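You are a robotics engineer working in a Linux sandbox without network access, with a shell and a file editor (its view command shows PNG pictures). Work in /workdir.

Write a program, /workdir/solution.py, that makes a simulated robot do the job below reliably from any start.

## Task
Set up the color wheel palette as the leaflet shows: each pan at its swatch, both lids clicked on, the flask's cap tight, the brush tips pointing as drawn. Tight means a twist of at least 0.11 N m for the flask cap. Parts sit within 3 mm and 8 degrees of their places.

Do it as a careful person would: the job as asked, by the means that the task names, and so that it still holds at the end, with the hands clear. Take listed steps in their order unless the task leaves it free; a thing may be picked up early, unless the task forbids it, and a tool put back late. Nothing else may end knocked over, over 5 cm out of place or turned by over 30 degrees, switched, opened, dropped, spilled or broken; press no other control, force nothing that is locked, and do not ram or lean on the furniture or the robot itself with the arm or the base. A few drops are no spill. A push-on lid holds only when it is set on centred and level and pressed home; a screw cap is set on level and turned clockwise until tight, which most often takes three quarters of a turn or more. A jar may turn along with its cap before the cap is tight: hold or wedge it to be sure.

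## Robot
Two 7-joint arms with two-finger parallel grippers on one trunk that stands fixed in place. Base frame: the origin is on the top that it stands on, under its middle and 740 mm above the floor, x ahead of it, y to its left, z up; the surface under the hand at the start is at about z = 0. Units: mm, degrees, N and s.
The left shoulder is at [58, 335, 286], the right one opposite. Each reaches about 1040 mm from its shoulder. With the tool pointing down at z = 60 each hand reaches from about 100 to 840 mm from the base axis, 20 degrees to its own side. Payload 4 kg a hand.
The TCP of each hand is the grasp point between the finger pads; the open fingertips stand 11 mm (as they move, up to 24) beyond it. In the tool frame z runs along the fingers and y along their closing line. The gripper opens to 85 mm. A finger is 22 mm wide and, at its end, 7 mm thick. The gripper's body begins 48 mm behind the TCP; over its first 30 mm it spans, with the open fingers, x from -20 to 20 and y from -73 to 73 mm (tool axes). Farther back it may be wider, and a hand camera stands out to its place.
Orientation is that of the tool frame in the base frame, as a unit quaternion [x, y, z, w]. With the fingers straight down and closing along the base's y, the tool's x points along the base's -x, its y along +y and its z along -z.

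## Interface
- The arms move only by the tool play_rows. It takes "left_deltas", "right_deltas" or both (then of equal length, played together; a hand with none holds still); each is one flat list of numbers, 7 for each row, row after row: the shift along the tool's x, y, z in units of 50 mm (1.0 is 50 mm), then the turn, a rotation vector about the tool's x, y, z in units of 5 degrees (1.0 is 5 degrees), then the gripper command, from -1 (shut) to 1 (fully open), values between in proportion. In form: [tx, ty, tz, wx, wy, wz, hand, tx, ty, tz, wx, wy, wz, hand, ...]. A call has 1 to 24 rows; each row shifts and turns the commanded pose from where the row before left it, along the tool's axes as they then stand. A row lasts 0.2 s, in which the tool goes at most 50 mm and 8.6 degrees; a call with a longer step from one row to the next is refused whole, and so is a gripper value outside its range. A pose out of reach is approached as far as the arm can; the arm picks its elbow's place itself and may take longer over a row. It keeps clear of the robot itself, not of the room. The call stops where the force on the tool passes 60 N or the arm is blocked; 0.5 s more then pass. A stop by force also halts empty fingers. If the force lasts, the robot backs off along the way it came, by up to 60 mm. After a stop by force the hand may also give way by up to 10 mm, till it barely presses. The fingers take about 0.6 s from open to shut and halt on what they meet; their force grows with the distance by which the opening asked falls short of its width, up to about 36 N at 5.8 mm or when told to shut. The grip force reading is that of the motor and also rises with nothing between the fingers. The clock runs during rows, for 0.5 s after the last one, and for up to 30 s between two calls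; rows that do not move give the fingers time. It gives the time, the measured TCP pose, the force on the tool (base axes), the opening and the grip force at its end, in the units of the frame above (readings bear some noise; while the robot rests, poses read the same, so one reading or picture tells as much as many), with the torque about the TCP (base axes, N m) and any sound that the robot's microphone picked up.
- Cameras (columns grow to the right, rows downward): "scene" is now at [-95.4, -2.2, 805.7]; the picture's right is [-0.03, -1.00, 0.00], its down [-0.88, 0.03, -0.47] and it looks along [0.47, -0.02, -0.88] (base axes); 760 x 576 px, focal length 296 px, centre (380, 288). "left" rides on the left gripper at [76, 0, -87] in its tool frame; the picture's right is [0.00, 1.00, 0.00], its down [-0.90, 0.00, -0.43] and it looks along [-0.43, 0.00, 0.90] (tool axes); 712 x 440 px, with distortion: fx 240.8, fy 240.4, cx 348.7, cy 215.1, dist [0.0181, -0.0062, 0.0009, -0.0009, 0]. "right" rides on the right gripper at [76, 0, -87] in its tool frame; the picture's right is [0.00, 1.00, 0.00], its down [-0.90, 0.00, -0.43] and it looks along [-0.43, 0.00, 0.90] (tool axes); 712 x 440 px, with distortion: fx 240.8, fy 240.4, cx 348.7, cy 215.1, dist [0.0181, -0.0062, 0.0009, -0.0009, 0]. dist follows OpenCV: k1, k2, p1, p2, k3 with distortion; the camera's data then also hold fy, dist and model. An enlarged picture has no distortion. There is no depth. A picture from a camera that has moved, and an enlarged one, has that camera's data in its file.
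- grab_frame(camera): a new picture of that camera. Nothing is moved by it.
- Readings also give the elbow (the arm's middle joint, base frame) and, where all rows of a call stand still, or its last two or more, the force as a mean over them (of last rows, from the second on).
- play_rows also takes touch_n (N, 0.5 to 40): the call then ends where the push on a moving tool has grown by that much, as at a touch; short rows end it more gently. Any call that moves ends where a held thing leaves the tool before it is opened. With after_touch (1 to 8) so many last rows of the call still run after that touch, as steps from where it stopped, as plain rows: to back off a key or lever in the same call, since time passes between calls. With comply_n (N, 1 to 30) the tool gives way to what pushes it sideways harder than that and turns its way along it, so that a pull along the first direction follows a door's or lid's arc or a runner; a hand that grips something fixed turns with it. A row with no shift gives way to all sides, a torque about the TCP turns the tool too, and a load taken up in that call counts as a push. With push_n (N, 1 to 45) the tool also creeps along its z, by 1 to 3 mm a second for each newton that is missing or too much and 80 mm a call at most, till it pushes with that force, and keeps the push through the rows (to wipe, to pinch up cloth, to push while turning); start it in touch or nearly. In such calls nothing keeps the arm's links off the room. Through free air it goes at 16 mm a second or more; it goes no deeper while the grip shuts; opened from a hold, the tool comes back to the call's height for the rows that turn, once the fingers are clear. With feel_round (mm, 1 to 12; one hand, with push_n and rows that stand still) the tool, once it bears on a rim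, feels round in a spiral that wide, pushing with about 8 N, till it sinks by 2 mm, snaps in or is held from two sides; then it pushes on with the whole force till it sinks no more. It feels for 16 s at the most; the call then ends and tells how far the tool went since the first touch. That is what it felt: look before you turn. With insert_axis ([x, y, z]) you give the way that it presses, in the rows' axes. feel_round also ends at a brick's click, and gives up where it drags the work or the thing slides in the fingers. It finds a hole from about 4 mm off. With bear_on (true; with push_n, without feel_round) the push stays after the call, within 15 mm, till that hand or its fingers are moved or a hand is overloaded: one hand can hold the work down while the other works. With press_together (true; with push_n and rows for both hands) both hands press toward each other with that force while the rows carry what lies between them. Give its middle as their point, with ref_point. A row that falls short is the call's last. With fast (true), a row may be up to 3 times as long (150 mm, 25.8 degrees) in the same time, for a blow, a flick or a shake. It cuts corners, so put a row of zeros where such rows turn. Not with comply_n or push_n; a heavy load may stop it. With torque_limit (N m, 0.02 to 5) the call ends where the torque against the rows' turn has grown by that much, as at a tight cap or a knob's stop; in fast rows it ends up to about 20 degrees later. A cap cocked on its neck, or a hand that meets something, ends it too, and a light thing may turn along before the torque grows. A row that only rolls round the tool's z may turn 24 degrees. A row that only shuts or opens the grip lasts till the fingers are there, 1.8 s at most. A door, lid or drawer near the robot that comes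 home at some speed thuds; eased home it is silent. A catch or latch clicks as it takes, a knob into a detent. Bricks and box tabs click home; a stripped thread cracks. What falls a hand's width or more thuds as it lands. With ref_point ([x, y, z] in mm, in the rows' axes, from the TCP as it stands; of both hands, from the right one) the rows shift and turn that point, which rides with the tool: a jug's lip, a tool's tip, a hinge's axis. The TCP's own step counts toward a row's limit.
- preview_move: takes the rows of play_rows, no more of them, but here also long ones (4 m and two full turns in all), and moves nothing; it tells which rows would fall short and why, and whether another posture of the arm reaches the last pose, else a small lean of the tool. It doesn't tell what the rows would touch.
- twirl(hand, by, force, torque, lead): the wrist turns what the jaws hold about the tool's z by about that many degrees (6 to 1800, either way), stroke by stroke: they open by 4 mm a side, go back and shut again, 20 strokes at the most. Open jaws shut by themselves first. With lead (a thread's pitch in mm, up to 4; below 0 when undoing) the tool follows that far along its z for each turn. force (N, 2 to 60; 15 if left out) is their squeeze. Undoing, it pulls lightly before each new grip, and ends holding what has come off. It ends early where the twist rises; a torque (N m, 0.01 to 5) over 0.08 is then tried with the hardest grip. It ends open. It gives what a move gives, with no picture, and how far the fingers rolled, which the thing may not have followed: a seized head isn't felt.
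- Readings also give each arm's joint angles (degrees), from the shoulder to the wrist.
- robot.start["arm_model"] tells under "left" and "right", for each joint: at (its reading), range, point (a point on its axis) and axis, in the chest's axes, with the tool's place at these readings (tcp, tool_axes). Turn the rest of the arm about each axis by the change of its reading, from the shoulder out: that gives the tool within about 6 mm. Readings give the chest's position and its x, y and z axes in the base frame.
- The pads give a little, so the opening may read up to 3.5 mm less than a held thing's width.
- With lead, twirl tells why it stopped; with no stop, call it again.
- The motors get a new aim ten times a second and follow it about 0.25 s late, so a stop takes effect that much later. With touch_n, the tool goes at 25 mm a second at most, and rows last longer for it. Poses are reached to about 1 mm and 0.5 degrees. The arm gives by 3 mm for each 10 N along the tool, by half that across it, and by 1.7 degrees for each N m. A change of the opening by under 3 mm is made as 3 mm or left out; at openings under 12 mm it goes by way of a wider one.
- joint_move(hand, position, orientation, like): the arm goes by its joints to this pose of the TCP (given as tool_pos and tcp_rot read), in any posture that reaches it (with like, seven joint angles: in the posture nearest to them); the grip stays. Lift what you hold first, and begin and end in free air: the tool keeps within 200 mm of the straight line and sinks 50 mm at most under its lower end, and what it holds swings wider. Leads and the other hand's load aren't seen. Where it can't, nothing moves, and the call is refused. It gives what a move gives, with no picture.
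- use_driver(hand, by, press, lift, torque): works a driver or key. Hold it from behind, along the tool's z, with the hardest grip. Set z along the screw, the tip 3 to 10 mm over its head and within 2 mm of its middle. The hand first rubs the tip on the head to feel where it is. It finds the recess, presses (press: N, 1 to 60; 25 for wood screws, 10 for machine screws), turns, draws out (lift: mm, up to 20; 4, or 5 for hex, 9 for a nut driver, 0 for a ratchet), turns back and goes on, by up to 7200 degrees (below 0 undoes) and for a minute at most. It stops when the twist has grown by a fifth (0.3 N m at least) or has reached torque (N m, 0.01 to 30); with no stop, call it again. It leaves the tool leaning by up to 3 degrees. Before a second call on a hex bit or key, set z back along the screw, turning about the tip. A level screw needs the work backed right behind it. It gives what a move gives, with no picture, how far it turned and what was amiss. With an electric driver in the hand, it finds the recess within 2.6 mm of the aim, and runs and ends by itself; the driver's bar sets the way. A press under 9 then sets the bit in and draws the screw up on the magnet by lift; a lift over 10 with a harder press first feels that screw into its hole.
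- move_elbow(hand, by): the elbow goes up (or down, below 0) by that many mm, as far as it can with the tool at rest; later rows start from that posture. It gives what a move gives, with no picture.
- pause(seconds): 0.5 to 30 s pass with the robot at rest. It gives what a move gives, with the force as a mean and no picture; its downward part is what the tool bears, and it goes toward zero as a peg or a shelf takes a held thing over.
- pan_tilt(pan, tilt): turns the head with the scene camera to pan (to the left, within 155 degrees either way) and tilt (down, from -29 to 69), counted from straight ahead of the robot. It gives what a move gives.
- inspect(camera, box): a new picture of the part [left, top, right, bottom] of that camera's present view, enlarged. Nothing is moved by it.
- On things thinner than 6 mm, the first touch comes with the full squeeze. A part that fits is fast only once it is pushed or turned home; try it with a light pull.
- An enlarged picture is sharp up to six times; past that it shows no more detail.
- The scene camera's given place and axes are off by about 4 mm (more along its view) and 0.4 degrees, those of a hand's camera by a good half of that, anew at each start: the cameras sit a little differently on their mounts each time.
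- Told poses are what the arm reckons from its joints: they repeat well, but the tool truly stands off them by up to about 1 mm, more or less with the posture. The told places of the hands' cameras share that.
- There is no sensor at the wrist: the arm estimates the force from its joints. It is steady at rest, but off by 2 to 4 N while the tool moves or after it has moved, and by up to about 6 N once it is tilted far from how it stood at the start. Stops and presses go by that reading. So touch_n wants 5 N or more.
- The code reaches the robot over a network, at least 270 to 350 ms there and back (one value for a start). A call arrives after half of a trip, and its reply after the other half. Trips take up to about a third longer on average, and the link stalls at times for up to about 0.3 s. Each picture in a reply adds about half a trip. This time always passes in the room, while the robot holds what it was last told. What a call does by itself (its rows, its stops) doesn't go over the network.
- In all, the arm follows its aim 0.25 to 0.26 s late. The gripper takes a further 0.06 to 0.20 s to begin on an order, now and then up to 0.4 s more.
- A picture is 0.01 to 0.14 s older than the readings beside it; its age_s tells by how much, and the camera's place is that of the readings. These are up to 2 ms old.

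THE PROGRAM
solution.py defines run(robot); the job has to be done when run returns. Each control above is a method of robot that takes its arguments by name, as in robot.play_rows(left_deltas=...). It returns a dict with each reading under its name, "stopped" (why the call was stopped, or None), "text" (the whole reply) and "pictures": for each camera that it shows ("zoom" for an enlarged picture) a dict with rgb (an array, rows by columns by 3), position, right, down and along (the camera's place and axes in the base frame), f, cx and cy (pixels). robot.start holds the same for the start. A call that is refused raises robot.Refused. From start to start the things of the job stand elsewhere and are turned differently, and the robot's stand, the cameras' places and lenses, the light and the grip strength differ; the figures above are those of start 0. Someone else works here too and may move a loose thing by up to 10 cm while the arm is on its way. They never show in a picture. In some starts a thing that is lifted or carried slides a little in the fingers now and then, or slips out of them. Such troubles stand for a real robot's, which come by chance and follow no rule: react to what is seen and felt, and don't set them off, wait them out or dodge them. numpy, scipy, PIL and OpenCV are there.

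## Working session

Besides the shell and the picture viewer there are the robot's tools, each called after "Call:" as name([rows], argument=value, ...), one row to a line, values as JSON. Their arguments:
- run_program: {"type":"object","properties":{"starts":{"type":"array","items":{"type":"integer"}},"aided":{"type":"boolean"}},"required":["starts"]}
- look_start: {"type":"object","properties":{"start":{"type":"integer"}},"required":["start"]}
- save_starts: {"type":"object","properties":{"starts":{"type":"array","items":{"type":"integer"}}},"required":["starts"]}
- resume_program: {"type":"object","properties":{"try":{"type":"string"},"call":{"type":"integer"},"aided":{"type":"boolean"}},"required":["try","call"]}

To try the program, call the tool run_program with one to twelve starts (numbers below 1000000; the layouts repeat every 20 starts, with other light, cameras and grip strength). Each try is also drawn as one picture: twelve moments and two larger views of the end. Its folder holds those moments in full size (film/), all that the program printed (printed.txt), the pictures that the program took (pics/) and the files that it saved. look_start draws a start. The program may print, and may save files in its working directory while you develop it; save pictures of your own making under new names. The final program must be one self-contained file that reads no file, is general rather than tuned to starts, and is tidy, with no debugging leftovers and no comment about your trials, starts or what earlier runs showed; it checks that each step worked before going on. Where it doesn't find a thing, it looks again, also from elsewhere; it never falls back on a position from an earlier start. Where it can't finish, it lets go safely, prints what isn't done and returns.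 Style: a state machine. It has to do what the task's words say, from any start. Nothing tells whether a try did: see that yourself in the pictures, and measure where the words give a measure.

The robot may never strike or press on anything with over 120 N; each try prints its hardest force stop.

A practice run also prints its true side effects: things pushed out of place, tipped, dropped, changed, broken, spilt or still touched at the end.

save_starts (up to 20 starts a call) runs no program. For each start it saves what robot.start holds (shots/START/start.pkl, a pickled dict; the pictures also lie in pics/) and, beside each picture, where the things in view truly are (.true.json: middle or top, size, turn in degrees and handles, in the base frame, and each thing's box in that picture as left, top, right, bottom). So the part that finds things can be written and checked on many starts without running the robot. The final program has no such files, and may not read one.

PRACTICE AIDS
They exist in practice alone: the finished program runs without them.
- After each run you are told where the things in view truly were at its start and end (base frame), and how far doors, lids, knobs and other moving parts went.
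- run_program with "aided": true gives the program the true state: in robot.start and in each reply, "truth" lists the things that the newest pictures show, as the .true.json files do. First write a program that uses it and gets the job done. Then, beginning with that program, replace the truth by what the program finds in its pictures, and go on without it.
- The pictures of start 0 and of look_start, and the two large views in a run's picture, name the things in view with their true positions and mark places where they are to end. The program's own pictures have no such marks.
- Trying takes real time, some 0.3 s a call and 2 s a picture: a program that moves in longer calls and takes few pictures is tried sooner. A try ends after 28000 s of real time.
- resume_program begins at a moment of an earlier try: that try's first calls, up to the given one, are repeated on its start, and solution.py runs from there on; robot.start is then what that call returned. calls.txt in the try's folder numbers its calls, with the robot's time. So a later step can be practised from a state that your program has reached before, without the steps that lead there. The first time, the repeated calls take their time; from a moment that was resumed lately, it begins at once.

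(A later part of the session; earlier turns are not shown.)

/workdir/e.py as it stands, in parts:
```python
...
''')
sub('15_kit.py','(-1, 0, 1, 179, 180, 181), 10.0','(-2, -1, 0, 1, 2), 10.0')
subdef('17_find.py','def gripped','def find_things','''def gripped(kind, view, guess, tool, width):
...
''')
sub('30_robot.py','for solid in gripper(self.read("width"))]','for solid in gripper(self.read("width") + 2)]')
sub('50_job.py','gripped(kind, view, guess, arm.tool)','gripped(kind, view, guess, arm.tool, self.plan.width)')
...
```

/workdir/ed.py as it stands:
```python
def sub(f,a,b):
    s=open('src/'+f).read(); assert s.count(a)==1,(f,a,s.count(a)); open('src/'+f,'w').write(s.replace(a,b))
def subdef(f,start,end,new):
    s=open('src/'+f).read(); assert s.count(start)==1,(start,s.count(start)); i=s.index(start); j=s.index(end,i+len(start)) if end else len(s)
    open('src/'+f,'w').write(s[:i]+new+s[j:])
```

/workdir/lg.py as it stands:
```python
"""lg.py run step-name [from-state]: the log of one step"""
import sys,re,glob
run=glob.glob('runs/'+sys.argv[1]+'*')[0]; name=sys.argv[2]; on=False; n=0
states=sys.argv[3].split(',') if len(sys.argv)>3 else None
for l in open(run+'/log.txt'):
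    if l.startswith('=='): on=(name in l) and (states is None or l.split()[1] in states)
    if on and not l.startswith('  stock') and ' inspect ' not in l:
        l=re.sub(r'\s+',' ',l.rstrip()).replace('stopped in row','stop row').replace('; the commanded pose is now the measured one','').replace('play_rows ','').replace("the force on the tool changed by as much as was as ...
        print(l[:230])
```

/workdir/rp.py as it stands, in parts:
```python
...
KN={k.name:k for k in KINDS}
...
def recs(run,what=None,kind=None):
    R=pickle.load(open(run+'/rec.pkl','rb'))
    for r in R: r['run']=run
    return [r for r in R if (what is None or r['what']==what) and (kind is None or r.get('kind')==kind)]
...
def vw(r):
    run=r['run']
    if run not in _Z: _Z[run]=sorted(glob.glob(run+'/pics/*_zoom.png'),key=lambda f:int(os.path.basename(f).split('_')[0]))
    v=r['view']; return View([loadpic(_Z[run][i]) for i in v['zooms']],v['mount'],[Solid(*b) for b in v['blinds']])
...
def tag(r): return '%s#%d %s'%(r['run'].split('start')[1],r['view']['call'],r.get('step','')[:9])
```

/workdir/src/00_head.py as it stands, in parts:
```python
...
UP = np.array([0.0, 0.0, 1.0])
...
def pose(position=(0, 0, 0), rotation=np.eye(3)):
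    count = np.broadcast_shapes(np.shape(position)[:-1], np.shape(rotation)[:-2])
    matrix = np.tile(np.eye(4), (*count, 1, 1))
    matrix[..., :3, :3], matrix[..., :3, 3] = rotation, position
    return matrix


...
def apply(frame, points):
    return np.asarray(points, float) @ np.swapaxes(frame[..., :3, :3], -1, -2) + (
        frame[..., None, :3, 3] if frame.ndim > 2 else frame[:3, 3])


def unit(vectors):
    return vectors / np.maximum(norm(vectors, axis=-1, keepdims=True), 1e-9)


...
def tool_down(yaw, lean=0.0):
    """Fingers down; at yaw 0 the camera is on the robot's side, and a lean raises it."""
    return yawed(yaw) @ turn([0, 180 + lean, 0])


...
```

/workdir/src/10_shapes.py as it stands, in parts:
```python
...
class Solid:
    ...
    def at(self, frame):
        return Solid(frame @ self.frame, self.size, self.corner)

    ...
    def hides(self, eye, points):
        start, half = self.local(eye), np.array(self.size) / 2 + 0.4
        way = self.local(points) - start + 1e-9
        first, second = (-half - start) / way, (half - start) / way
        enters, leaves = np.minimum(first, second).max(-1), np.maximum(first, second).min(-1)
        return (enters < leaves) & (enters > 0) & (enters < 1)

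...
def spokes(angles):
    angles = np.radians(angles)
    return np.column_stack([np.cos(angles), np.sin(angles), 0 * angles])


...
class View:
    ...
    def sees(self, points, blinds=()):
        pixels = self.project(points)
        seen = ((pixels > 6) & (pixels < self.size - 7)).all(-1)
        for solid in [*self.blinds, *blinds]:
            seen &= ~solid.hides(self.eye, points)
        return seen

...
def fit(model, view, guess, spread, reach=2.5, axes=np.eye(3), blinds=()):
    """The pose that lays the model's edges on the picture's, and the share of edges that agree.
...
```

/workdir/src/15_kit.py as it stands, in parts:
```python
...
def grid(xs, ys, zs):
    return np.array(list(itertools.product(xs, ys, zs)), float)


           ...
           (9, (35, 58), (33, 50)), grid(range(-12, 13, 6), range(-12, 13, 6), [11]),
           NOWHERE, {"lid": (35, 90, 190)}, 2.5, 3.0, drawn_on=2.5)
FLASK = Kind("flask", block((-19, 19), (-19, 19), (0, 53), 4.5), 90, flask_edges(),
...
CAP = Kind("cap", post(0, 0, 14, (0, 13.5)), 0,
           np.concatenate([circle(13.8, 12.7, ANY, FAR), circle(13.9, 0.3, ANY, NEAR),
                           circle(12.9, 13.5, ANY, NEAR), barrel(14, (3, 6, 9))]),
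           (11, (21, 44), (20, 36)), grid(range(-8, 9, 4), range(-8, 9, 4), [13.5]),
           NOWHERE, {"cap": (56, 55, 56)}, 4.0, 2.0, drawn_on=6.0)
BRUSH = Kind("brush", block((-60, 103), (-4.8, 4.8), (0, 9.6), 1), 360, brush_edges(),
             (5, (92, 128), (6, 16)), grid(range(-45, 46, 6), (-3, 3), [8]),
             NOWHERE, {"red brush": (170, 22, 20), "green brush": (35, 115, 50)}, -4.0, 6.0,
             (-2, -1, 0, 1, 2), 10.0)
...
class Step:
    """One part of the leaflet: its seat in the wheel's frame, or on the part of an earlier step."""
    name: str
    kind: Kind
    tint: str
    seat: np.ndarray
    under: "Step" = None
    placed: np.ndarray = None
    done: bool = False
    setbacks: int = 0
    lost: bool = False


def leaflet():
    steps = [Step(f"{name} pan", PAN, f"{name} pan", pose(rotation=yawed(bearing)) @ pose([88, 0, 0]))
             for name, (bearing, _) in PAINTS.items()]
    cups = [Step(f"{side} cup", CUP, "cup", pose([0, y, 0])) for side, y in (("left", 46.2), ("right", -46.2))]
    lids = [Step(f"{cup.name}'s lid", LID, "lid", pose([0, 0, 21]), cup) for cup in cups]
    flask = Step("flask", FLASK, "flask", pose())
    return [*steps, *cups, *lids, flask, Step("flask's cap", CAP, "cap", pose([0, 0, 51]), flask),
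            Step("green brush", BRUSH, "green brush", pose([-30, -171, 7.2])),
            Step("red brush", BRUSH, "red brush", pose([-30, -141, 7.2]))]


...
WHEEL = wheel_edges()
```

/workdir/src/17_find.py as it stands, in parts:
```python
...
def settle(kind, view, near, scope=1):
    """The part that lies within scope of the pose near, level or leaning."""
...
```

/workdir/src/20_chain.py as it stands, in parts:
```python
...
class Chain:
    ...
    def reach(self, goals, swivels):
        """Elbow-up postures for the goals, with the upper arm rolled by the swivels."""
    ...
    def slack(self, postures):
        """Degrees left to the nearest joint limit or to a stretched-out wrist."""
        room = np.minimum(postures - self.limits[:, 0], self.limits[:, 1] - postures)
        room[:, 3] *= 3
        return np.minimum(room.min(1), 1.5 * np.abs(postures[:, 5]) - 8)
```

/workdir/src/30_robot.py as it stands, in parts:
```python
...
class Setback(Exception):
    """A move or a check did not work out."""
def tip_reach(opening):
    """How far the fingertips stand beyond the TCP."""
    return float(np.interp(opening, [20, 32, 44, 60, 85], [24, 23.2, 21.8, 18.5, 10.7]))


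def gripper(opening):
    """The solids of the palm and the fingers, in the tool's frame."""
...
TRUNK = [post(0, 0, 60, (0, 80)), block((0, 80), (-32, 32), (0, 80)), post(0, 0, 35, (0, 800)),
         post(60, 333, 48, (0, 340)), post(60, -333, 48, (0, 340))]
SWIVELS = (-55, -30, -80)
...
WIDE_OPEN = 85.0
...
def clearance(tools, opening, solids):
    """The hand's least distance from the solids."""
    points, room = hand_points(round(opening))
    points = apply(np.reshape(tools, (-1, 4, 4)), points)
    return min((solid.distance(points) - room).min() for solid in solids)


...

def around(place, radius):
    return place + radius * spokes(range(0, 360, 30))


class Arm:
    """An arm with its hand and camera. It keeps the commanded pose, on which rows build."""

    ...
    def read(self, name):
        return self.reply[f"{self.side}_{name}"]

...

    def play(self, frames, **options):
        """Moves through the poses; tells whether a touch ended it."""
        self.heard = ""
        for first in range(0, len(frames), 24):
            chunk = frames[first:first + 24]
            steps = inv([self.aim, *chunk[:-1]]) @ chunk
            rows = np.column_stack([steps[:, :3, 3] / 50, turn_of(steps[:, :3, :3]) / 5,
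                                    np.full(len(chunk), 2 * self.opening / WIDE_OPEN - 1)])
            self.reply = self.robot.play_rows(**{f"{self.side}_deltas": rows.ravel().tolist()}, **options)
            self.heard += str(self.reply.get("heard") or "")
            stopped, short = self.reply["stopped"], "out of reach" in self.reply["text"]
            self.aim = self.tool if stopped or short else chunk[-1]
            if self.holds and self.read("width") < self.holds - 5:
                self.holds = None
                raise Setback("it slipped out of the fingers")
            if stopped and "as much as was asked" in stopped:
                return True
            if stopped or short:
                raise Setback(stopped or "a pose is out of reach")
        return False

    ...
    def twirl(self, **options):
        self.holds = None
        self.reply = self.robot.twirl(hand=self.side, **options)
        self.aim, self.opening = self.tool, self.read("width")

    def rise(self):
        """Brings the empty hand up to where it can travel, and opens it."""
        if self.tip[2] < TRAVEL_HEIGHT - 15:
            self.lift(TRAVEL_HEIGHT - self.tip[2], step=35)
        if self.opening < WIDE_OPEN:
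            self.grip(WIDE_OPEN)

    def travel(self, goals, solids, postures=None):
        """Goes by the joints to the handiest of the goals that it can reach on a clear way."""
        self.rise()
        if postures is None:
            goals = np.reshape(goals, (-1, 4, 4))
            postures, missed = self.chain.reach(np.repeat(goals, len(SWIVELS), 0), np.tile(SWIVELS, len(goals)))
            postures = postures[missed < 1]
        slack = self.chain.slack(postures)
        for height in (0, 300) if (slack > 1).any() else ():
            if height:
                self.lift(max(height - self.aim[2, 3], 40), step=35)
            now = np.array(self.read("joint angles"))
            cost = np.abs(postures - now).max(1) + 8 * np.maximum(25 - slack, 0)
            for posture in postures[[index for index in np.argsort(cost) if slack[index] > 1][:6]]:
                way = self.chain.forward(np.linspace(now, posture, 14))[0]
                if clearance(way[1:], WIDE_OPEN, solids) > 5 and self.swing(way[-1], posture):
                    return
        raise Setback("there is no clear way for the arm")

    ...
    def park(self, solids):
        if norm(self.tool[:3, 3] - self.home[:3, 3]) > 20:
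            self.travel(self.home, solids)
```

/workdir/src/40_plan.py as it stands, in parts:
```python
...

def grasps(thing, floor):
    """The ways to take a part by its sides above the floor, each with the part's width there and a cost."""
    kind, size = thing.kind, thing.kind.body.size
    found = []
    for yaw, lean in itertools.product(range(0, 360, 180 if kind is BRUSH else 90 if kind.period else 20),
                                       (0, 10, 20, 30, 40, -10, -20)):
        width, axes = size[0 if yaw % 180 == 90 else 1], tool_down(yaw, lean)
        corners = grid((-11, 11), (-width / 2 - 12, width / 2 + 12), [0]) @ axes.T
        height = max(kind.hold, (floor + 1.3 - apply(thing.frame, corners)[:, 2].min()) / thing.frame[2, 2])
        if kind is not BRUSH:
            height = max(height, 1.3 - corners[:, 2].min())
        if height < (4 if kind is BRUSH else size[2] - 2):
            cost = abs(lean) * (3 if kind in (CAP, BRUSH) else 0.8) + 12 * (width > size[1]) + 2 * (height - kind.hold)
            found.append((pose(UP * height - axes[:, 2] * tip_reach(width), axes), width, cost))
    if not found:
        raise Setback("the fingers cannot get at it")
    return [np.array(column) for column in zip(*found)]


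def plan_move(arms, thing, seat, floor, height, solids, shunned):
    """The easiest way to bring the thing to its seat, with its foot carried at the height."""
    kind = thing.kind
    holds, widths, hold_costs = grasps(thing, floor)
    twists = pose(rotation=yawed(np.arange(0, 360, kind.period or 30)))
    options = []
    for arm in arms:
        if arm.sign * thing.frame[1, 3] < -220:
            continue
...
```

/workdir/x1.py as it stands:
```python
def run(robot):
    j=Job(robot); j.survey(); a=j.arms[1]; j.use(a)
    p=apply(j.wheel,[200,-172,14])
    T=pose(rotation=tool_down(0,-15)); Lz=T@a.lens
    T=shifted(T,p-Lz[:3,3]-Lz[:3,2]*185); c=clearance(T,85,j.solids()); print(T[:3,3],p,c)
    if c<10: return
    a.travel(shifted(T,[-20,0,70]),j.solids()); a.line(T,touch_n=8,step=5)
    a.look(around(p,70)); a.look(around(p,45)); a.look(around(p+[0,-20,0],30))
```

View /workdir/v/d5.png

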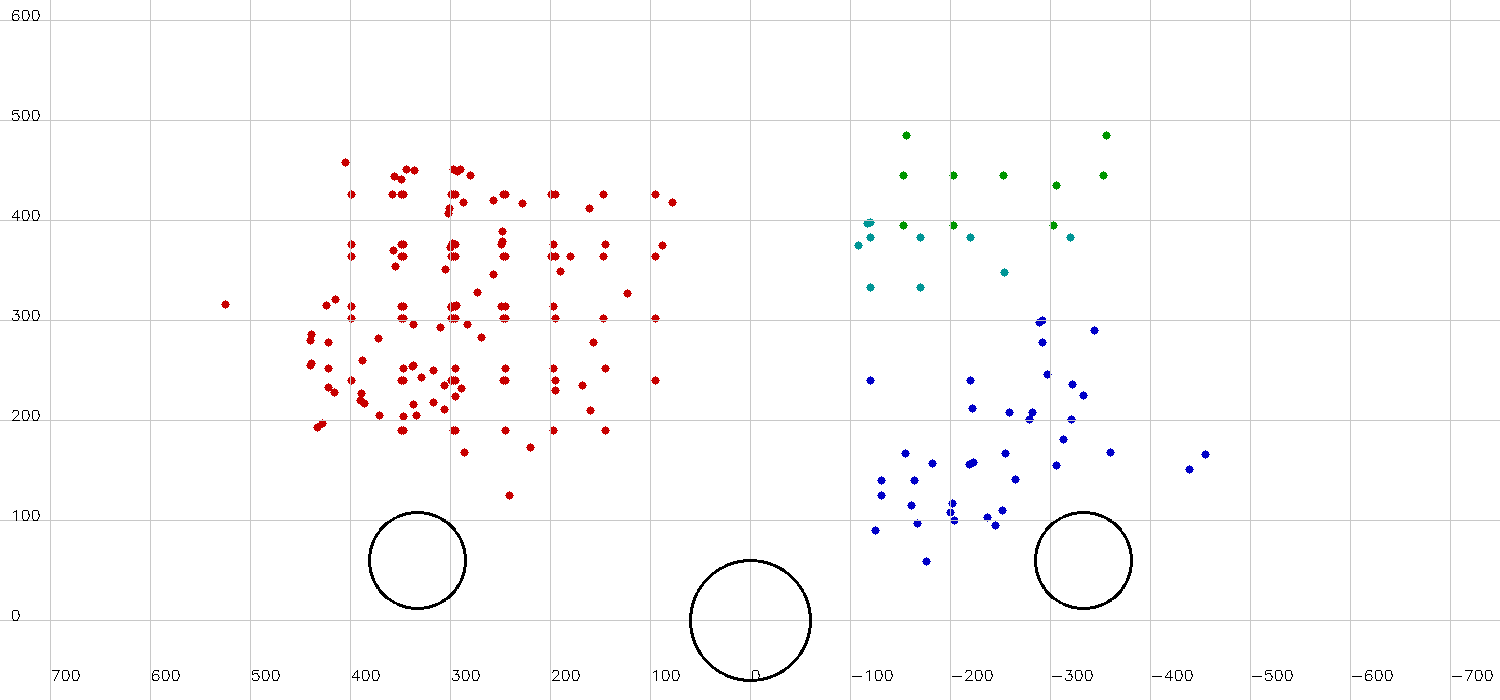

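```bash
cd /workdir; for s in 1 2 3; do python lg.py 013_start$s "left cup's lid" SEAT,PRESS,VERIFY | grep -vE "wheel \[|held \[" | cut -c1-190 | tail -16; done; python lg.py 013_start2 "cap" SEAT,SCREW,VERIFY | grep -vE "wheel \[" | cut -c1-230; grep -h "twirl" runs/013_*/log.txt | cut -c1-420
```

```text
 #487 r n3 p[291.0, 168.8, 74.4] F[0.3, 0.6, 0.9] w42.3 t820
 off seat [-0.15 -0.18 5.75] r[ 0.2 0.1 -0.2]
 #489 r n7 {'touch_n': 7.0} p[290.9, 168.6, 66.4] F[-0.5, 0.6, 0.1] w42.3 t822
 down True [-0.26 0.01 -2.25] r[ 0.2 0.1 -0.2]
 down True [-0.26 0.01 -2.25] r[ 0.2 0.1 -0.2]
 #490 r n1 p[291.0, 168.5, 66.4] F[-0.5, 0.6, 0.2] w49.3 t824
== PRESS left cup's lid (real 481 cpu 51)
 #491 r n1 p[291.1, 168.3, 89.2] F[-0.1, 0.1, -0.6] w49.3 t824
 #492 r n1 p[291.0, 168.4, 89.3] F[-0.5, 0.4, 0.0] w0.0 t826
 #493 r n1 p[291.7, 168.6, 82.9] F[-0.6, -0.9, 0.8] w0.0 t827
 #494 r n18 {'touch_n': 36.0} p[290.7, 169.6, 73.5] F[-1.2, -6.3, 29.4] w0.0 t832 heard: snap
 #495 r n1 p[290.3, 168.9, 74.2] F[2.2, 0.8, 8.0] w0.0 t833
 #496 r n1 p[290.2, 168.9, 74.0] F[0.9, 0.8, 1.0] w56.3 t835
== VERIFY left cup's lid (real 488 cpu 51)
 #497 r n1 p[290.1, 167.7, 92.3] F[-0.3, 2.8, 0.3] w56.3 t836
 sits left cup's lid True [-1.46 0.43 -3.21] yaw 0.0 tilt 0.1 agr 1.00 unlike 0.03
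 #570 r n3 p[341.1, 118.8, 75.4] F[0.5, -1.8, 0.3] w42.5 t1014
 off seat [ 0.63 -0.06 7.27] r[ 0.1 0. -0. ]
 #572 r n7 {'touch_n': 7.0} p[340.4, 119.0, 69.2] F[1.4, -1.6, 5.0] w42.5 t1016
 down True [0.15 0.43 1.07] r[ 0. -0.1 -0. ]
 down True [0.15 0.43 1.07] r[ 0. -0.1 -0. ]
 #573 r n1 p[340.6, 118.7, 67.6] F[1.8, -0.8, 1.0] w49.3 t1018
== PRESS left cup's lid (real 592 cpu 97)
 #574 r n1 p[340.1, 118.7, 90.5] F[1.1, -0.3, -0.1] w49.3 t1019
 #575 r n1 p[340.1, 118.7, 90.6] F[1.0, -0.3, -0.1] w0.0 t1021
 #576 r n1 p[341.1, 119.0, 85.2] F[1.1, -0.4, 0.0] w0.0 t1022
 #577 r n18 {'touch_n': 36.0} p[340.7, 119.7, 73.2] F[0.9, -7.0, 24.6] w0.0 t1026 heard: snap
 #578 r n1 p[340.5, 119.3, 74.0] F[2.8, -1.0, 5.3] w0.0 t1027
 #579 r n1 p[339.3, 118.7, 71.8] F[1.3, -0.8, -0.4] w56.1 t1029
== VERIFY left cup's lid (real 599 cpu 97)
 #580 r n1 p[339.5, 119.1, 94.5] F[1.7, -0.4, 0.1] w56.1 t1030
 sits left cup's lid True [-1.05 -0.32 -2.85] yaw 0.1 tilt 0.1 agr 0.96 unlike 0.21
 #527 r n3 p[293.9, 119.2, 73.6] F[2.0, -0.8, -1.2] w42.0 t848
 off seat [0.48 0.53 5.64] r[-0.2 0.3 0.2]
 #529 r n7 {'touch_n': 7.0} p[294.2, 119.1, 65.5] F[2.4, -1.7, 1.9] w42.0 t851
 down True [ 0.3 0.46 -2.43] r[0.2 0.1 0. ]
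 down True [ 0.3 0.46 -2.43] r[0.2 0.1 0. ]
 #530 r n1 p[294.0, 119.0, 64.0] F[2.4, -0.5, -1.3] w49.2 t852
== PRESS left cup's lid (real 531 cpu 70)
 #531 r n1 p[294.1, 119.3, 87.5] F[2.7, -0.6, -2.1] w49.2 t854
 #532 r n1 p[293.7, 119.2, 87.6] F[2.0, -1.1, -2.7] w0.0 t855
 #533 r n2 p[289.5, 120.1, 80.7] F[2.3, -2.2, -1.3] w0.0 t856
 #534 r n18 {'touch_n': 36.0} p[290.1, 121.2, 73.6] F[0.3, -7.7, 30.4] w0.0 t861 heard: snap
 #535 r n1 p[290.2, 121.0, 74.1] F[2.0, -1.9, 10.6] w0.0 t862
 #536 r n1 p[290.1, 120.8, 74.7] F[1.6, -1.2, -1.5] w56.0 t864
== VERIFY left cup's lid (real 539 cpu 70)
 #537 r n1 p[289.5, 120.6, 91.3] F[0.5, -2.3, -1.5] w56.0 t865
 sits left cup's lid True [-0.2 0.3 -3.09] yaw -0.6 tilt 0.1 agr 0.98 unlike 0.14
== SEAT flask's cap (real 648 cpu 102)
 held [-0.64 0.89 26.46] dr [-0.2 -5. -0. ] d [-1.01 0.89 -0.64] agr 0.80
 off seat [-0.88 -0.17 13.8 ] r[-4.8 1. 0.1]
 #638 r n1 p[340.5, 72.0, 109.2] F[1.1, -1.0, 1.0] w27.9 t1127
 #639 r n3 p[339.2, 72.3, 105.3] F[1.8, -0.9, 1.3] w27.9 t1128
 held [-0.44 0.41 27.06] dr [ 0. -1. 0.] d [ 0.2 -0.48 0.6 ] agr 0.82
 off seat [-0.58 0.75 4.39] r[-0.9 0.1 0.2]
 #641 r n6 {'touch_n': 7.0} p[340.6, 70.8, 101.4] F[0.7, -1.1, 1.2] w27.9 t1131 stop row 6 (right hand): TOUCH
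 down True [-0.13 -0.83 0.52] r[-0. 0.1 0.2]
 down True [-0.13 -0.83 0.52] r[-0. 0.1 0.2]
== SCREW flask's cap (real 653 cpu 102)
 #642 r n1 p[340.7, 70.9, 101.3] F[1.0, -0.5, 0.6] w37.7 t1132
 #643 r n2 p[339.5, 74.1, 100.9] F[0.5, -0.2, 0.0] w37.7 t1134
 #644 twirl r n0 p[339.4, 72.4, 97.9] F[1.9, -1.2, -0.8] w41.5 t1184 fingers rolled: 720.0 | strokes: 5
 #645 twirl r n0 p[340.8, 72.2, 98.1] F[2.3, -0.1, -1.0] w41.5 t1223 fingers rolled: 350.0 | strokes: 4 | stopped: the twist at the wrist rose to the torque asked for
 #646 r n1 p[340.8, 72.2, 98.2] F[2.3, -0.1, -1.0] w41.5 t1224
== VERIFY flask's cap (real 720 cpu 102)
 #647 r n1 p[340.7, 72.3, 121.4] F[2.5, -1.0, 0.3] w41.5 t1226
 sits flask's cap True [ 0.17 -0.53 -7.46] yaw -0.1 tilt 0.0 agr 0.94 unlike 0.18
   #559 twirl r n0  p[291.2, 121.6, 97.7] F[0.3, 0.3, 0.2] w42.0 t981 fingers rolled: 720.0 | strokes: 5
   #560 twirl r n0  p[289.5, 121.9, 97.0] F[-1.2, 0.8, -0.4] w42.0 t1021 fingers rolled: 360.0 | strokes: 5 | stopped: the twist at the wrist rose to the torque asked for
   #644 twirl r n0  p[339.4, 72.4, 97.9] F[1.9, -1.2, -0.8] w41.5 t1184 fingers rolled: 720.0 | strokes: 5
   #645 twirl r n0  p[340.8, 72.2, 98.1] F[2.3, -0.1, -1.0] w41.5 t1223 fingers rolled: 350.0 | strokes: 4 | stopped: the twist at the wrist rose to the torque asked for
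   #631 twirl r n0  p[290.5, 72.9, 95.8] F[-0.3, -2.4, -1.9] w42.0 t1065 fingers rolled: 720.0 | strokes: 5
   #632 twirl r n0  p[290.8, 73.9, 94.3] F[0.9, -0.2, -1.5] w42.0 t1106 fingers rolled: 345.0 | strokes: 5 | stopped: the twist at the wrist rose to the torque asked for
   #456 twirl r n0  p[341.1, 21.7, 99.8] F[-0.8, 0.1, -0.1] w42.0 t782 fingers rolled: 720.0 | strokes: 5
   #457 twirl r n0  p[340.6, 20.8, 99.3] F[-0.3, 0.3, 0.6] w42.4 t822 fingers rolled: 346.0 | strokes: 4 | stopped: the twist at the wrist rose to the torque asked for
   #594 twirl r n0  p[340.7, -77.8, 97.0] F[0.5, 1.2, 0.2] w42.1 t1055 fingers rolled: 720.0 | strokes: 5
   #595 twirl r n0  p[341.2, -77.4, 95.2] F[0.7, 1.7, -0.2] w42.1 t1096 fingers rolled: 355.0 | strokes: 5 | stopped: the twist at the wrist rose to the torque asked for
   #984 twirl r n0  p[341.2, 123.1, 95.5] F[0.4, 0.5, 0.8] w42.0 t1684 fingers rolled: 720.0 | strokes: 5
   #985 twirl r n0  p[341.2, 122.4, 94.7] F[0.3, -0.3, -0.2] w41.6 t1724 fingers rolled: 361.0 | strokes: 5 | stopped: the twist at the wrist rose to the torque asked for
```

```bash
cd /workdir; for s in 1 2 3 4 5 7; do for n in "left cup's lid" "right cup's lid"; do echo "-- $s $n"; python lg.py 013_start$s "$n" SEAT,PRESS,VERIFY | grep -E "heard|touch_n|sits|down" | uniq | cut -c1-150; done; done; grep -h heard runs/013_*/log.txt | sed 's/.*heard/heard/' | sort | uniq -c
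```

```text
-- 1 left cup's lid
 #489 r n7 {'touch_n': 7.0} p[290.9, 168.6, 66.4] F[-0.5, 0.6, 0.1] w42.3 t822
 down True [-0.26 0.01 -2.25] r[ 0.2 0.1 -0.2]
 #494 r n18 {'touch_n': 36.0} p[290.7, 169.6, 73.5] F[-1.2, -6.3, 29.4] w0.0 t832 heard: snap
 sits left cup's lid True [-1.46 0.43 -3.21] yaw 0.0 tilt 0.1 agr 1.00 unlike 0.03
-- 1 right cup's lid
 #514 r n7 {'touch_n': 7.0} p[290.2, 78.3, 68.4] F[1.2, 0.4, 2.9] w42.3 t862
 down True [ 0.39 -0.18 -2.37] r[-0.2 0.3 0.1]
 #519 r n18 {'touch_n': 36.0} p[290.5, 78.2, 73.3] F[-3.0, -5.9, 33.9] w0.0 t871 heard: snap
 sits right cup's lid True [-0.11 0.34 -3.16] yaw 0.3 tilt 0.1 agr 0.92 unlike 0.03
-- 2 left cup's lid
 #572 r n7 {'touch_n': 7.0} p[340.4, 119.0, 69.2] F[1.4, -1.6, 5.0] w42.5 t1016
 down True [0.15 0.43 1.07] r[ 0. -0.1 -0. ]
 #577 r n18 {'touch_n': 36.0} p[340.7, 119.7, 73.2] F[0.9, -7.0, 24.6] w0.0 t1026 heard: snap
 sits left cup's lid True [-1.05 -0.32 -2.85] yaw 0.1 tilt 0.1 agr 0.96 unlike 0.21
-- 2 right cup's lid
 #597 r n6 {'touch_n': 7.0} p[340.4, 26.6, 66.7] F[1.3, -0.9, 1.8] w42.2 t1058
 down True [-0.15 -0.28 -2.87] r[-0. 0.3 -0.2]
 #602 r n18 {'touch_n': 36.0} p[341.4, 25.8, 74.0] F[0.8, -1.5, 3.2] w0.0 t1068 heard: snap | stop row 18 (right hand): TOUCH
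 sits right cup's lid True [-0.45 -0.06 -3.03] yaw -0.7 tilt 0.1 agr 1.00 unlike 0.15
-- 3 left cup's lid
 #529 r n7 {'touch_n': 7.0} p[294.2, 119.1, 65.5] F[2.4, -1.7, 1.9] w42.0 t851
 down True [ 0.3 0.46 -2.43] r[0.2 0.1 0. ]
 #534 r n18 {'touch_n': 36.0} p[290.1, 121.2, 73.6] F[0.3, -7.7, 30.4] w0.0 t861 heard: snap
 sits left cup's lid True [-0.2 0.3 -3.09] yaw -0.6 tilt 0.1 agr 0.98 unlike 0.14
-- 3 right cup's lid
 #586 r n7 {'touch_n': 7.0} p[298.9, 24.2, 70.2] F[1.7, -0.6, 0.9] w41.6 t940
 down True [ 0.05 0.14 -2.53] r[-0.1 -0.1 0.2]
 #591 r n18 {'touch_n': 36.0} p[290.2, 28.4, 74.4] F[2.8, -2.6, 3.2] w0.0 t949 heard: snap | stop row 17 (right hand): TOUCH
 sits right cup's lid True [ 0.42 -0.1 -3.2 ] yaw -0.6 tilt 0.2 agr 0.93 unlike 0.06
-- 4 left cup's lid
 #382 r n7 {'touch_n': 7.0} p[340.5, 69.0, 66.8] F[-1.8, 0.4, 3.1] w42.0 t614
 down True [ 0.06 -0.17 -1.96] r[-0.1 0.1 0.4]
 #387 r n18 {'touch_n': 36.0} p[341.2, 68.9, 73.5] F[-4.0, -6.9, 31.4] w0.0 t623 heard: snap
 sits left cup's lid True [ 0.25 -0.59 -2.93] yaw -0.1 tilt 0.1 agr 0.96 unlike 0.05
-- 4 right cup's lid
 #411 r n7 {'touch_n': 7.0} p[345.2, -24.0, 66.4] F[-1.8, -0.4, 8.2] w42.4 t660
 down True [-0.44 0.15 -2.54] r[-0. 0. 0.2]
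 #416 r n18 {'touch_n': 36.0} p[339.0, -23.6, 74.3] F[-1.7, -1.3, 5.1] w0.0 t669 heard: snap | stop row 17 (right hand): TOUCH
 sits right cup's lid True [-0.35 -0.32 -3.41] yaw 0.1 tilt 0.1 agr 1.00 unlike 0.05
-- 5 left cup's lid
 #521 r n7 {'touch_n': 7.0} p[344.0, -34.3, 67.7] F[0.2, 0.5, 3.2] w42.1 t887
 down True [ 0.11 -0.53 -1.78] r[ 0. -0.1 0.3]
 #522 r n1 p[343.8, -34.2, 66.6] F[0.6, 1.3, 0.6] w49.1 t889 heard: snap
 #526 r n18 {'touch_n': 36.0} p[339.9, -29.8, 75.6] F[0.1, 0.2, 6.0] w0.0 t897 stop row 18 (right hand): TOUCH
 sits left cup's lid True [-0.69 0.68 -1.6 ] yaw -0.5 tilt 0.1 agr 0.98 unlike 0.06
-- 5 right cup's lid
 #549 r n7 {'touch_n': 7.0} p[340.8, -122.4, 66.2] F[-0.4, 0.5, 3.1] w42.4 t932
 down True [-0.15 -0.24 -2.35] r[ 0.1 -0. 0.1]
 #550 r n1 p[340.9, -122.3, 65.1] F[-0.1, 1.0, 0.7] w49.1 t934 heard: snap
 #554 r n18 {'touch_n': 36.0} p[340.4, -122.0, 75.3] F[-0.5, -0.2, 4.3] w0.0 t942 stop row 16 (right hand): TOUCH
 sits right cup's lid True [ 0. 0.54 -1.75] yaw 0.1 tilt 0.1 agr 0.95 unlike 0.08
-- 7 left cup's lid
 #914 r n7 {'touch_n': 7.0} p[339.9, 169.4, 65.4] F[0.1, -0.8, 0.2] w42.0 t1516
 down True [ 0.29 -0.03 -2.27] r[ 0. 0.1 -0.1]
 #919 r n18 {'touch_n': 36.0} p[339.5, 171.2, 74.0] F[-4.4, -6.8, 23.2] w0.0 t1525 heard: snap
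 sits left cup's lid True [-0.12 -0.92 -3.21] yaw 0.1 tilt 0.1 agr 1.00 unlike 0.21
-- 7 right cup's lid
 #939 r n7 {'touch_n': 7.0} p[341.0, 77.4, 65.5] F[-0.3, -1.0, 0.6] w42.4 t1557
 down True [ 0.44 -0.34 -2.01] r[-0.1 0.1 -0.1]
 #944 r n18 {'touch_n': 36.0} p[340.0, 76.9, 73.6] F[-2.9, -6.8, 28.8] w0.0 t1567 heard: snap
 sits right cup's lid True [-0.01 0.36 -2.94] yaw -0.1 tilt 0.1 agr 1.00 unlike 0.04
      9 heard: snap
      2 heard: snap | stopped in row 17 (right hand): the force on the tool changed by as much as was asked; the commanded pose now lies on the row's line, as far along as the tool got
      1 heard: snap | stopped in row 18 (right hand): the force on the tool changed by as much as was asked; the commanded pose now lies on the row's line, as far along as the tool got
```

```bash
cd /workdir; cat > d12.py <<'EOF'
from rp import *
for s in (1,4,5):
    R=recs('runs/013_start%d'%s,'sits')
    for r in R:
        if r['kind'] in('lid','cup'):
            v=vw(r); k=KN[r['kind']]
            w,a=fit(WHEEL,v,r['wheel'],(2,2,1.5,.3,.3,1),blinds=[k.body.at(r['seat'])])
            t=settle(k,v,r['out'][0],1)
            print(tag(r),'wheel',w[:3,3],'part in wheel',(inv(w)@t.frame)[:3,3],round(t.agreement,2),[(x['name'][:8],x['centre'],x.get('size')) for x in r['view']['truth'] if 'cup' in x['name'] or 'lid' in x['name']])
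EOF
python d12.py; python lg.py 013_start5 "left cup's lid" GRASP,CARRY,SEAT,PRESS | cut -c1-150
```

```text
1#451 left cup wheel [289.71 122.35  23.42] part in wheel [ 0.4  46.69  0.01] 0.88 [('dipper c', [299.0, -292.0, 12.0], [36.0, 36.0, 24.0]), ('dipper c', [290.0, 169.0, 35.0], [36.0, 36.0, 24.0])]
1#473 right cup wheel [289.67 122.45  23.46] part in wheel [  0.54 -45.98  -0.1 ] 0.96 [('dipper c', [290.0, 77.0, 35.0], [36.0, 36.0, 24.0]), ('dipper c', [290.0, 169.0, 35.0], [36.0, 36.0, 24.0])]
1#498 left cup' wheel [289.82 122.91  23.48] part in wheel [-0.76 46.19 17.05] 1.0 [('dipper c', [290.0, 77.0, 35.0], [36.0, 36.0, 24.0]), ('dipper c', [289.0, 169.0, 35.0], [36.0, 36.0, 24.0])]
1#523 right cup wheel [289.95 122.96  23.46] part in wheel [  0.23 -45.64  17.14] 0.92 [('dipper c', [290.0, 77.0, 35.0], [36.0, 36.0, 24.0]), ('dipper c', [289.0, 169.0, 35.0], [36.0, 36.0, 24.0])]
4#347 left cup wheel [340.97  22.01  23.67] part in wheel [ 0.06 46.42 -0.09] 1.0 [('dipper c', [340.0, 69.0, 35.0], [36.0, 36.0, 24.0]), ('dipper c', [201.0, -279.0, 17.0], [36.0, 36.0, 24.0])]
4#366 right cup wheel [341.74  22.58  23.31] part in wheel [  0.17 -46.39  -0.02] 0.96 [('dipper c', [340.0, 69.0, 35.0], [36.0, 36.0, 24.0]), ('dipper c', [340.0, -23.0, 35.0], [36.0, 36.0, 24.0])]
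4#391 left cup' wheel [340.66  22.02  23.46] part in wheel [ 0.36 45.73 17.33] 0.96 [('dipper c', [341.0, 69.0, 35.0], [36.0, 36.0, 24.0]), ('dipper c', [340.0, -23.0, 35.0], [36.0, 36.0, 24.0])]
4#420 right cup wheel [340.66  22.32  23.62] part in wheel [  0.27 -46.7   16.89] 1.0 [('dipper c', [341.0, 69.0, 35.0], [36.0, 36.0, 24.0]), ('dipper c', [340.0, -24.0, 35.0], [36.0, 36.0, 24.0])]
5#486 left cup wheel [340.4  -77.54  23.56] part in wheel [ 0.34 46.21  0.09] 0.95 [('dipper c', [340.0, -31.0, 35.0], [36.0, 36.0, 24.0])]
5#505 right cup wheel [340.54 -77.17  23.71] part in wheel [  0.53 -45.84   0.05] 0.89 [('dipper c', [340.0, -31.0, 35.0], [36.0, 36.0, 24.0]), ('dipper c', [341.0, -123.0, 35.0], [36.0, 36.0, 24.0])]
5#530 left cup' wheel [340.03 -76.76  23.56] part in wheel [-0.11 46.51 18.68] 0.98 [('dipper c', [340.0, -31.0, 35.0], [36.0, 36.0, 24.0]), ('dipper c', [341.0, -123.0, 35.0], [36.0, 36.0, 24.0])]
5#558 right cup wheel [340.51 -76.35  23.55] part in wheel [  0.46 -45.56  18.55] 0.95 [('dipper c', [340.0, -31.0, 35.0], [36.0, 36.0, 24.0]), ('dipper c', [340.0, -123.0, 35.0], [36.0, 36.0, 24.0])]
== GRASP left cup's lid (real 500 cpu 60)
 #510 r n5 p[305.5, -317.1, 54.8] F[0.1, 0.0, 0.2] w56.4 t871
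 near [ 301. -311.58 6.91] yaw 150.7 tilt 0.0 agr 0.99 odd 0.03 moved [-0.4 0.2 0.4] 0.0
 #512 r n1 p[304.6, -316.8, 45.3] F[0.2, 1.0, 0.6] w56.4 t873
 #513 r n4 {'touch_n': 7.0} p[303.7, -314.2, 32.2] F[0.5, 0.8, 1.3] w56.4 t874
 #514 r n1 p[303.9, -314.4, 32.4] F[0.5, 0.8, 1.3] w42.1 t876
== CARRY left cup's lid (real 503 cpu 60)
 #515 r n5 p[304.3, -314.6, 84.9] F[-0.2, 0.4, -0.5] w42.1 t878
 #516 r n12 p[342.1, -33.2, 84.0] F[0.8, 0.2, 0.8] w42.1 t882
== SEAT left cup's lid (real 506 cpu 60)
 held [-0.8 -0.35 26.06] dr [ 0.1 -3.1 0. ] d [-0.33 -0.35 0.26] agr 0.97
 wheel [340.25 -76.94 22.99] yaw 0.1 tilt 0.0 agr 0.90
 off seat [ 1.03 0.59 14.18] r[1.4 3. 0.2]
 #518 r n1 p[344.0, -34.7, 79.2] F[0.1, 0.6, 0.7] w42.1 t883
 #519 r n3 p[344.2, -34.7, 75.5] F[-0.2, 0.8, 1.0] w42.1 t885
 held [-0.96 0.08 26.09] dr [ 0.1 -0.4 -0. ] d [-0.16 0.43 0.03] agr 0.99
 wheel [340.18 -77.02 22.89] yaw 0.0 tilt 0.0 agr 0.87
 off seat [-0.53 -0.21 5.96] r[0.2 0.5 0.2]
 #521 r n7 {'touch_n': 7.0} p[344.0, -34.3, 67.7] F[0.2, 0.5, 3.2] w42.1 t887
 down True [ 0.11 -0.53 -1.78] r[ 0. -0.1 0.3]
 down True [ 0.11 -0.53 -1.78] r[ 0. -0.1 0.3]
 #522 r n1 p[343.8, -34.2, 66.6] F[0.6, 1.3, 0.6] w49.1 t889 heard: snap
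== PRESS left cup's lid (real 511 cpu 60)
 #523 r n1 p[344.0, -34.7, 89.6] F[0.7, 0.9, -0.3] w49.1 t890
 #524 r n1 p[343.6, -34.5, 89.5] F[0.7, 1.3, 0.0] w0.0 t891
 #525 r n2 p[339.5, -30.9, 83.1] F[0.5, 0.9, 1.9] w0.0 t892
 #526 r n18 {'touch_n': 36.0} p[339.9, -29.8, 75.6] F[0.1, 0.2, 6.0] w0.0 t897 stop row 18 (right hand): TOUCH
 #527 r n1 p[339.3, -30.1, 86.4] F[0.8, 0.7, 0.7] w0.0 t898
 #528 r n1 p[339.4, -29.9, 86.8] F[0.9, 0.7, 0.4] w55.6 t899
```

```bash
cd /workdir; python - <<'EOF'
from ed import *
# ---- kit
sub('15_kit.py','''{"lid": (35, 90, 190)}, 2.5, 3.0, drawn_on=2.5)''','''{"lid": (35, 90, 190)}, 2.5, 5.4, drawn_on=0.8)''')
sub('15_kit.py','pose([0, 0, 21]), cup)','pose([0, 0, 18.6]), cup)')
sub('15_kit.py','4.0, 2.0, drawn_on=6.0)','4.0, 2.0, drawn_on=7.3)')
sub('15_kit.py','''    placed: np.ndarray = None
    done: bool = False
''','''    placed: np.ndarray = None    # where its part was seen to sit, in the wheel's frame
''')
# ---- grasps
subdef('40_plan.py','def grasps(','def plan_move(','''def grasps(thing, floor):
    """The ways to take a part by its sides above the floor, each with the part's width there and a cost."""
    kind, size = thing.kind, thing.kind.body.size
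    found, highest = [], 4 if kind is BRUSH else size[2] - 2
    for yaw, lean in itertools.product(range(0, 360, 180 if kind is BRUSH else 90 if kind.period else 20),
                                       (0, 10, 20, 30, 40, -10, -20)):
        width, axes = size[0 if yaw % 180 == 90 else 1], tool_down(yaw, lean)
        corners = grid((-11, 11), (-width / 2 - 12, width / 2 + 12), [0]) @ axes.T
        usual = min(kind.hold + max(-corners[:, 2].min() - 1, 0), highest)
        height = max(usual, (floor + 1.3 - apply(thing.frame, corners)[:, 2].min()) / thing.frame[2, 2])
        if height <= highest:
            cost = abs(lean) * (3 if kind in (CAP, BRUSH) else 0.8) + 12 * (width > size[1]) + 5 * (height - usual)
            found.append((pose(UP * height - axes[:, 2] * tip_reach(width), axes), width, cost))
    if not found:
        raise Setback("the fingers cannot get at it")
    return [np.array(column) for column in zip(*found)]


''')
# ---- vantages
sub('30_robot.py','''def around(place, radius):
    return place + radius * spokes(range(0, 360, 30))
''','''def around(place, radius):
    return place + radius * spokes(range(0, 360, 30))


GROUND = grid(range(20, 561, 30), range(-630, 631, 30), [15])
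''')
sub('30_robot.py','''    def play(self, frames, **options):
        """Moves through the poses; tells whether a touch ended it."""
        self.heard = ""
''','''    @functools.cached_property
    def vantages(self):
        """Postures from which the hand looks over its side of the table, and how well each shows each GROUND point."""
        places = grid(range(150, 451, 75), self.sign * np.arange(-50, 551, 100), [220])
        axes = [tool_down(yaw, lean) for yaw in range(0, 360, 45) for lean in (0, 25)]
        tools = pose(places[:, None], np.array(axes)).reshape(-1, 4, 4)
        postures, missed = self.chain.reach(tools, np.full(len(tools), SWIVELS[0]))
        good = [n for n in np.flatnonzero((missed < 1) & (self.chain.slack(postures) > 10))
                if clearance(tools[n], WIDE_OPEN, TRUNK) > 25]
        self.camera.whole.frame, eyes = self.lens, (tools[good] @ self.lens)[:, None, :3, 3]
        seen = self.camera.whole.sees(apply(inv(tools[good]), GROUND), gripper(WIDE_OPEN))
        for solid in TRUNK:
            seen &= ~solid.hides(eyes, GROUND)
        return postures[good], seen * np.interp(unit(eyes - GROUND)[..., 2], (0.6, 0.85), (0, 1))

    def play(self, frames, **options):
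        """Moves through the poses; tells whether a touch ended it."""
''')
sub('30_robot.py','''    def travel(self, goals, solids, postures=None):
        """Goes by the joints to the handiest of the goals that it can reach on a clear way."""
        self.rise()
        if postures is None:
            goals = np.reshape(goals, (-1, 4, 4))
            postures, missed = self.chain.reach(np.repeat(goals, len(SWIVELS), 0), np.tile(SWIVELS, len(goals)))
            postures = postures[missed < 1]
        slack''','''    def postures_at(self, goals):
        postures, missed = self.chain.reach(np.repeat(goals, len(SWIVELS), 0), np.tile(SWIVELS, len(goals)))
        return postures[missed < 1]

    def travel(self, postures, solids):
        """Goes by the joints to the handiest of the postures that it can reach on a clear way."""
        self.rise()
        slack''')
sub('30_robot.py','self.travel(self.home, solids)','self.travel(self.postures_at(self.home[None]), solids)')
sub('30_robot.py','''        self.aim, self.opening = self.tool, self.read("width")
''','''        self.aim, self.opening = self.tool, self.read("width")
''')
EOF
python - <<'EOF'
import pickle,glob
print(open('/workdir/runs/013_start1/calls.txt').read()[-900:])
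EOF
grep -h "fingers rolled" -r runs/00*/printed.txt | head -3; grep -n "twirl" x1.py *.py | head
```

```text
589 1068.1 s play_rows
590 1069.9 s play_rows
591 1071.3 s play_rows
592 1073.1 s play_rows
593 1077.8 s play_rows
594 1078.1 s inspect
595 1079.3 s play_rows
596 1080.7 s play_rows
597 1081.0 s inspect
598 1083.8 s play_rows
599 1085.6 s play_rows
600 1086.8 s play_rows
601 1087.2 s inspect
602 1088.8 s play_rows
603 1090.4 s play_rows
604 1092.1 s joint_move
605 1092.5 s inspect
606 1092.9 s inspect
607 1093.4 s inspect
608 1093.9 s inspect
609 1098.0 s joint_move
610 1098.3 s inspect
611 1102.2 s play_rows
612 1102.6 s inspect
613 1103.8 s play_rows
614 1105.6 s play_rows
615 1107.0 s play_rows
616 1108.6 s play_rows
617 1109.7 s play_rows
618 1110.0 s inspect
619 1111.3 s play_rows
620 1112.7 s play_rows
621 1113.0 s inspect
622 1115.8 s play_rows
623 1117.0 s play_rows
624 1118.2 s play_rows
625 1118.5 s inspect
626 1120.1 s play_rows
627 1121.9 s play_rows
628 1127.4 s joint_move

twirl [339.5, 24.5, 94.6] F [-2.4, -2.7, -1.1] M [0.46, -0.34, 0.03] w 42.0 0.0 t 169.5 ['fingers rolled: 720.0', 'strokes: 5'] []
e6.py:21:    b.last=robot.twirl(hand='right',by=720,force=15,torque=0.2,lead=3); b.log('twirl'); b.snap()
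solution.py:889:    def twirl(self, **options):
solution.py:891:        self.reply = self.robot.twirl(hand=self.side, **options)
solution.py:1395:            arm.twirl(by=720, force=15, torque=CAP_TORQUE, lead=2.4)
```

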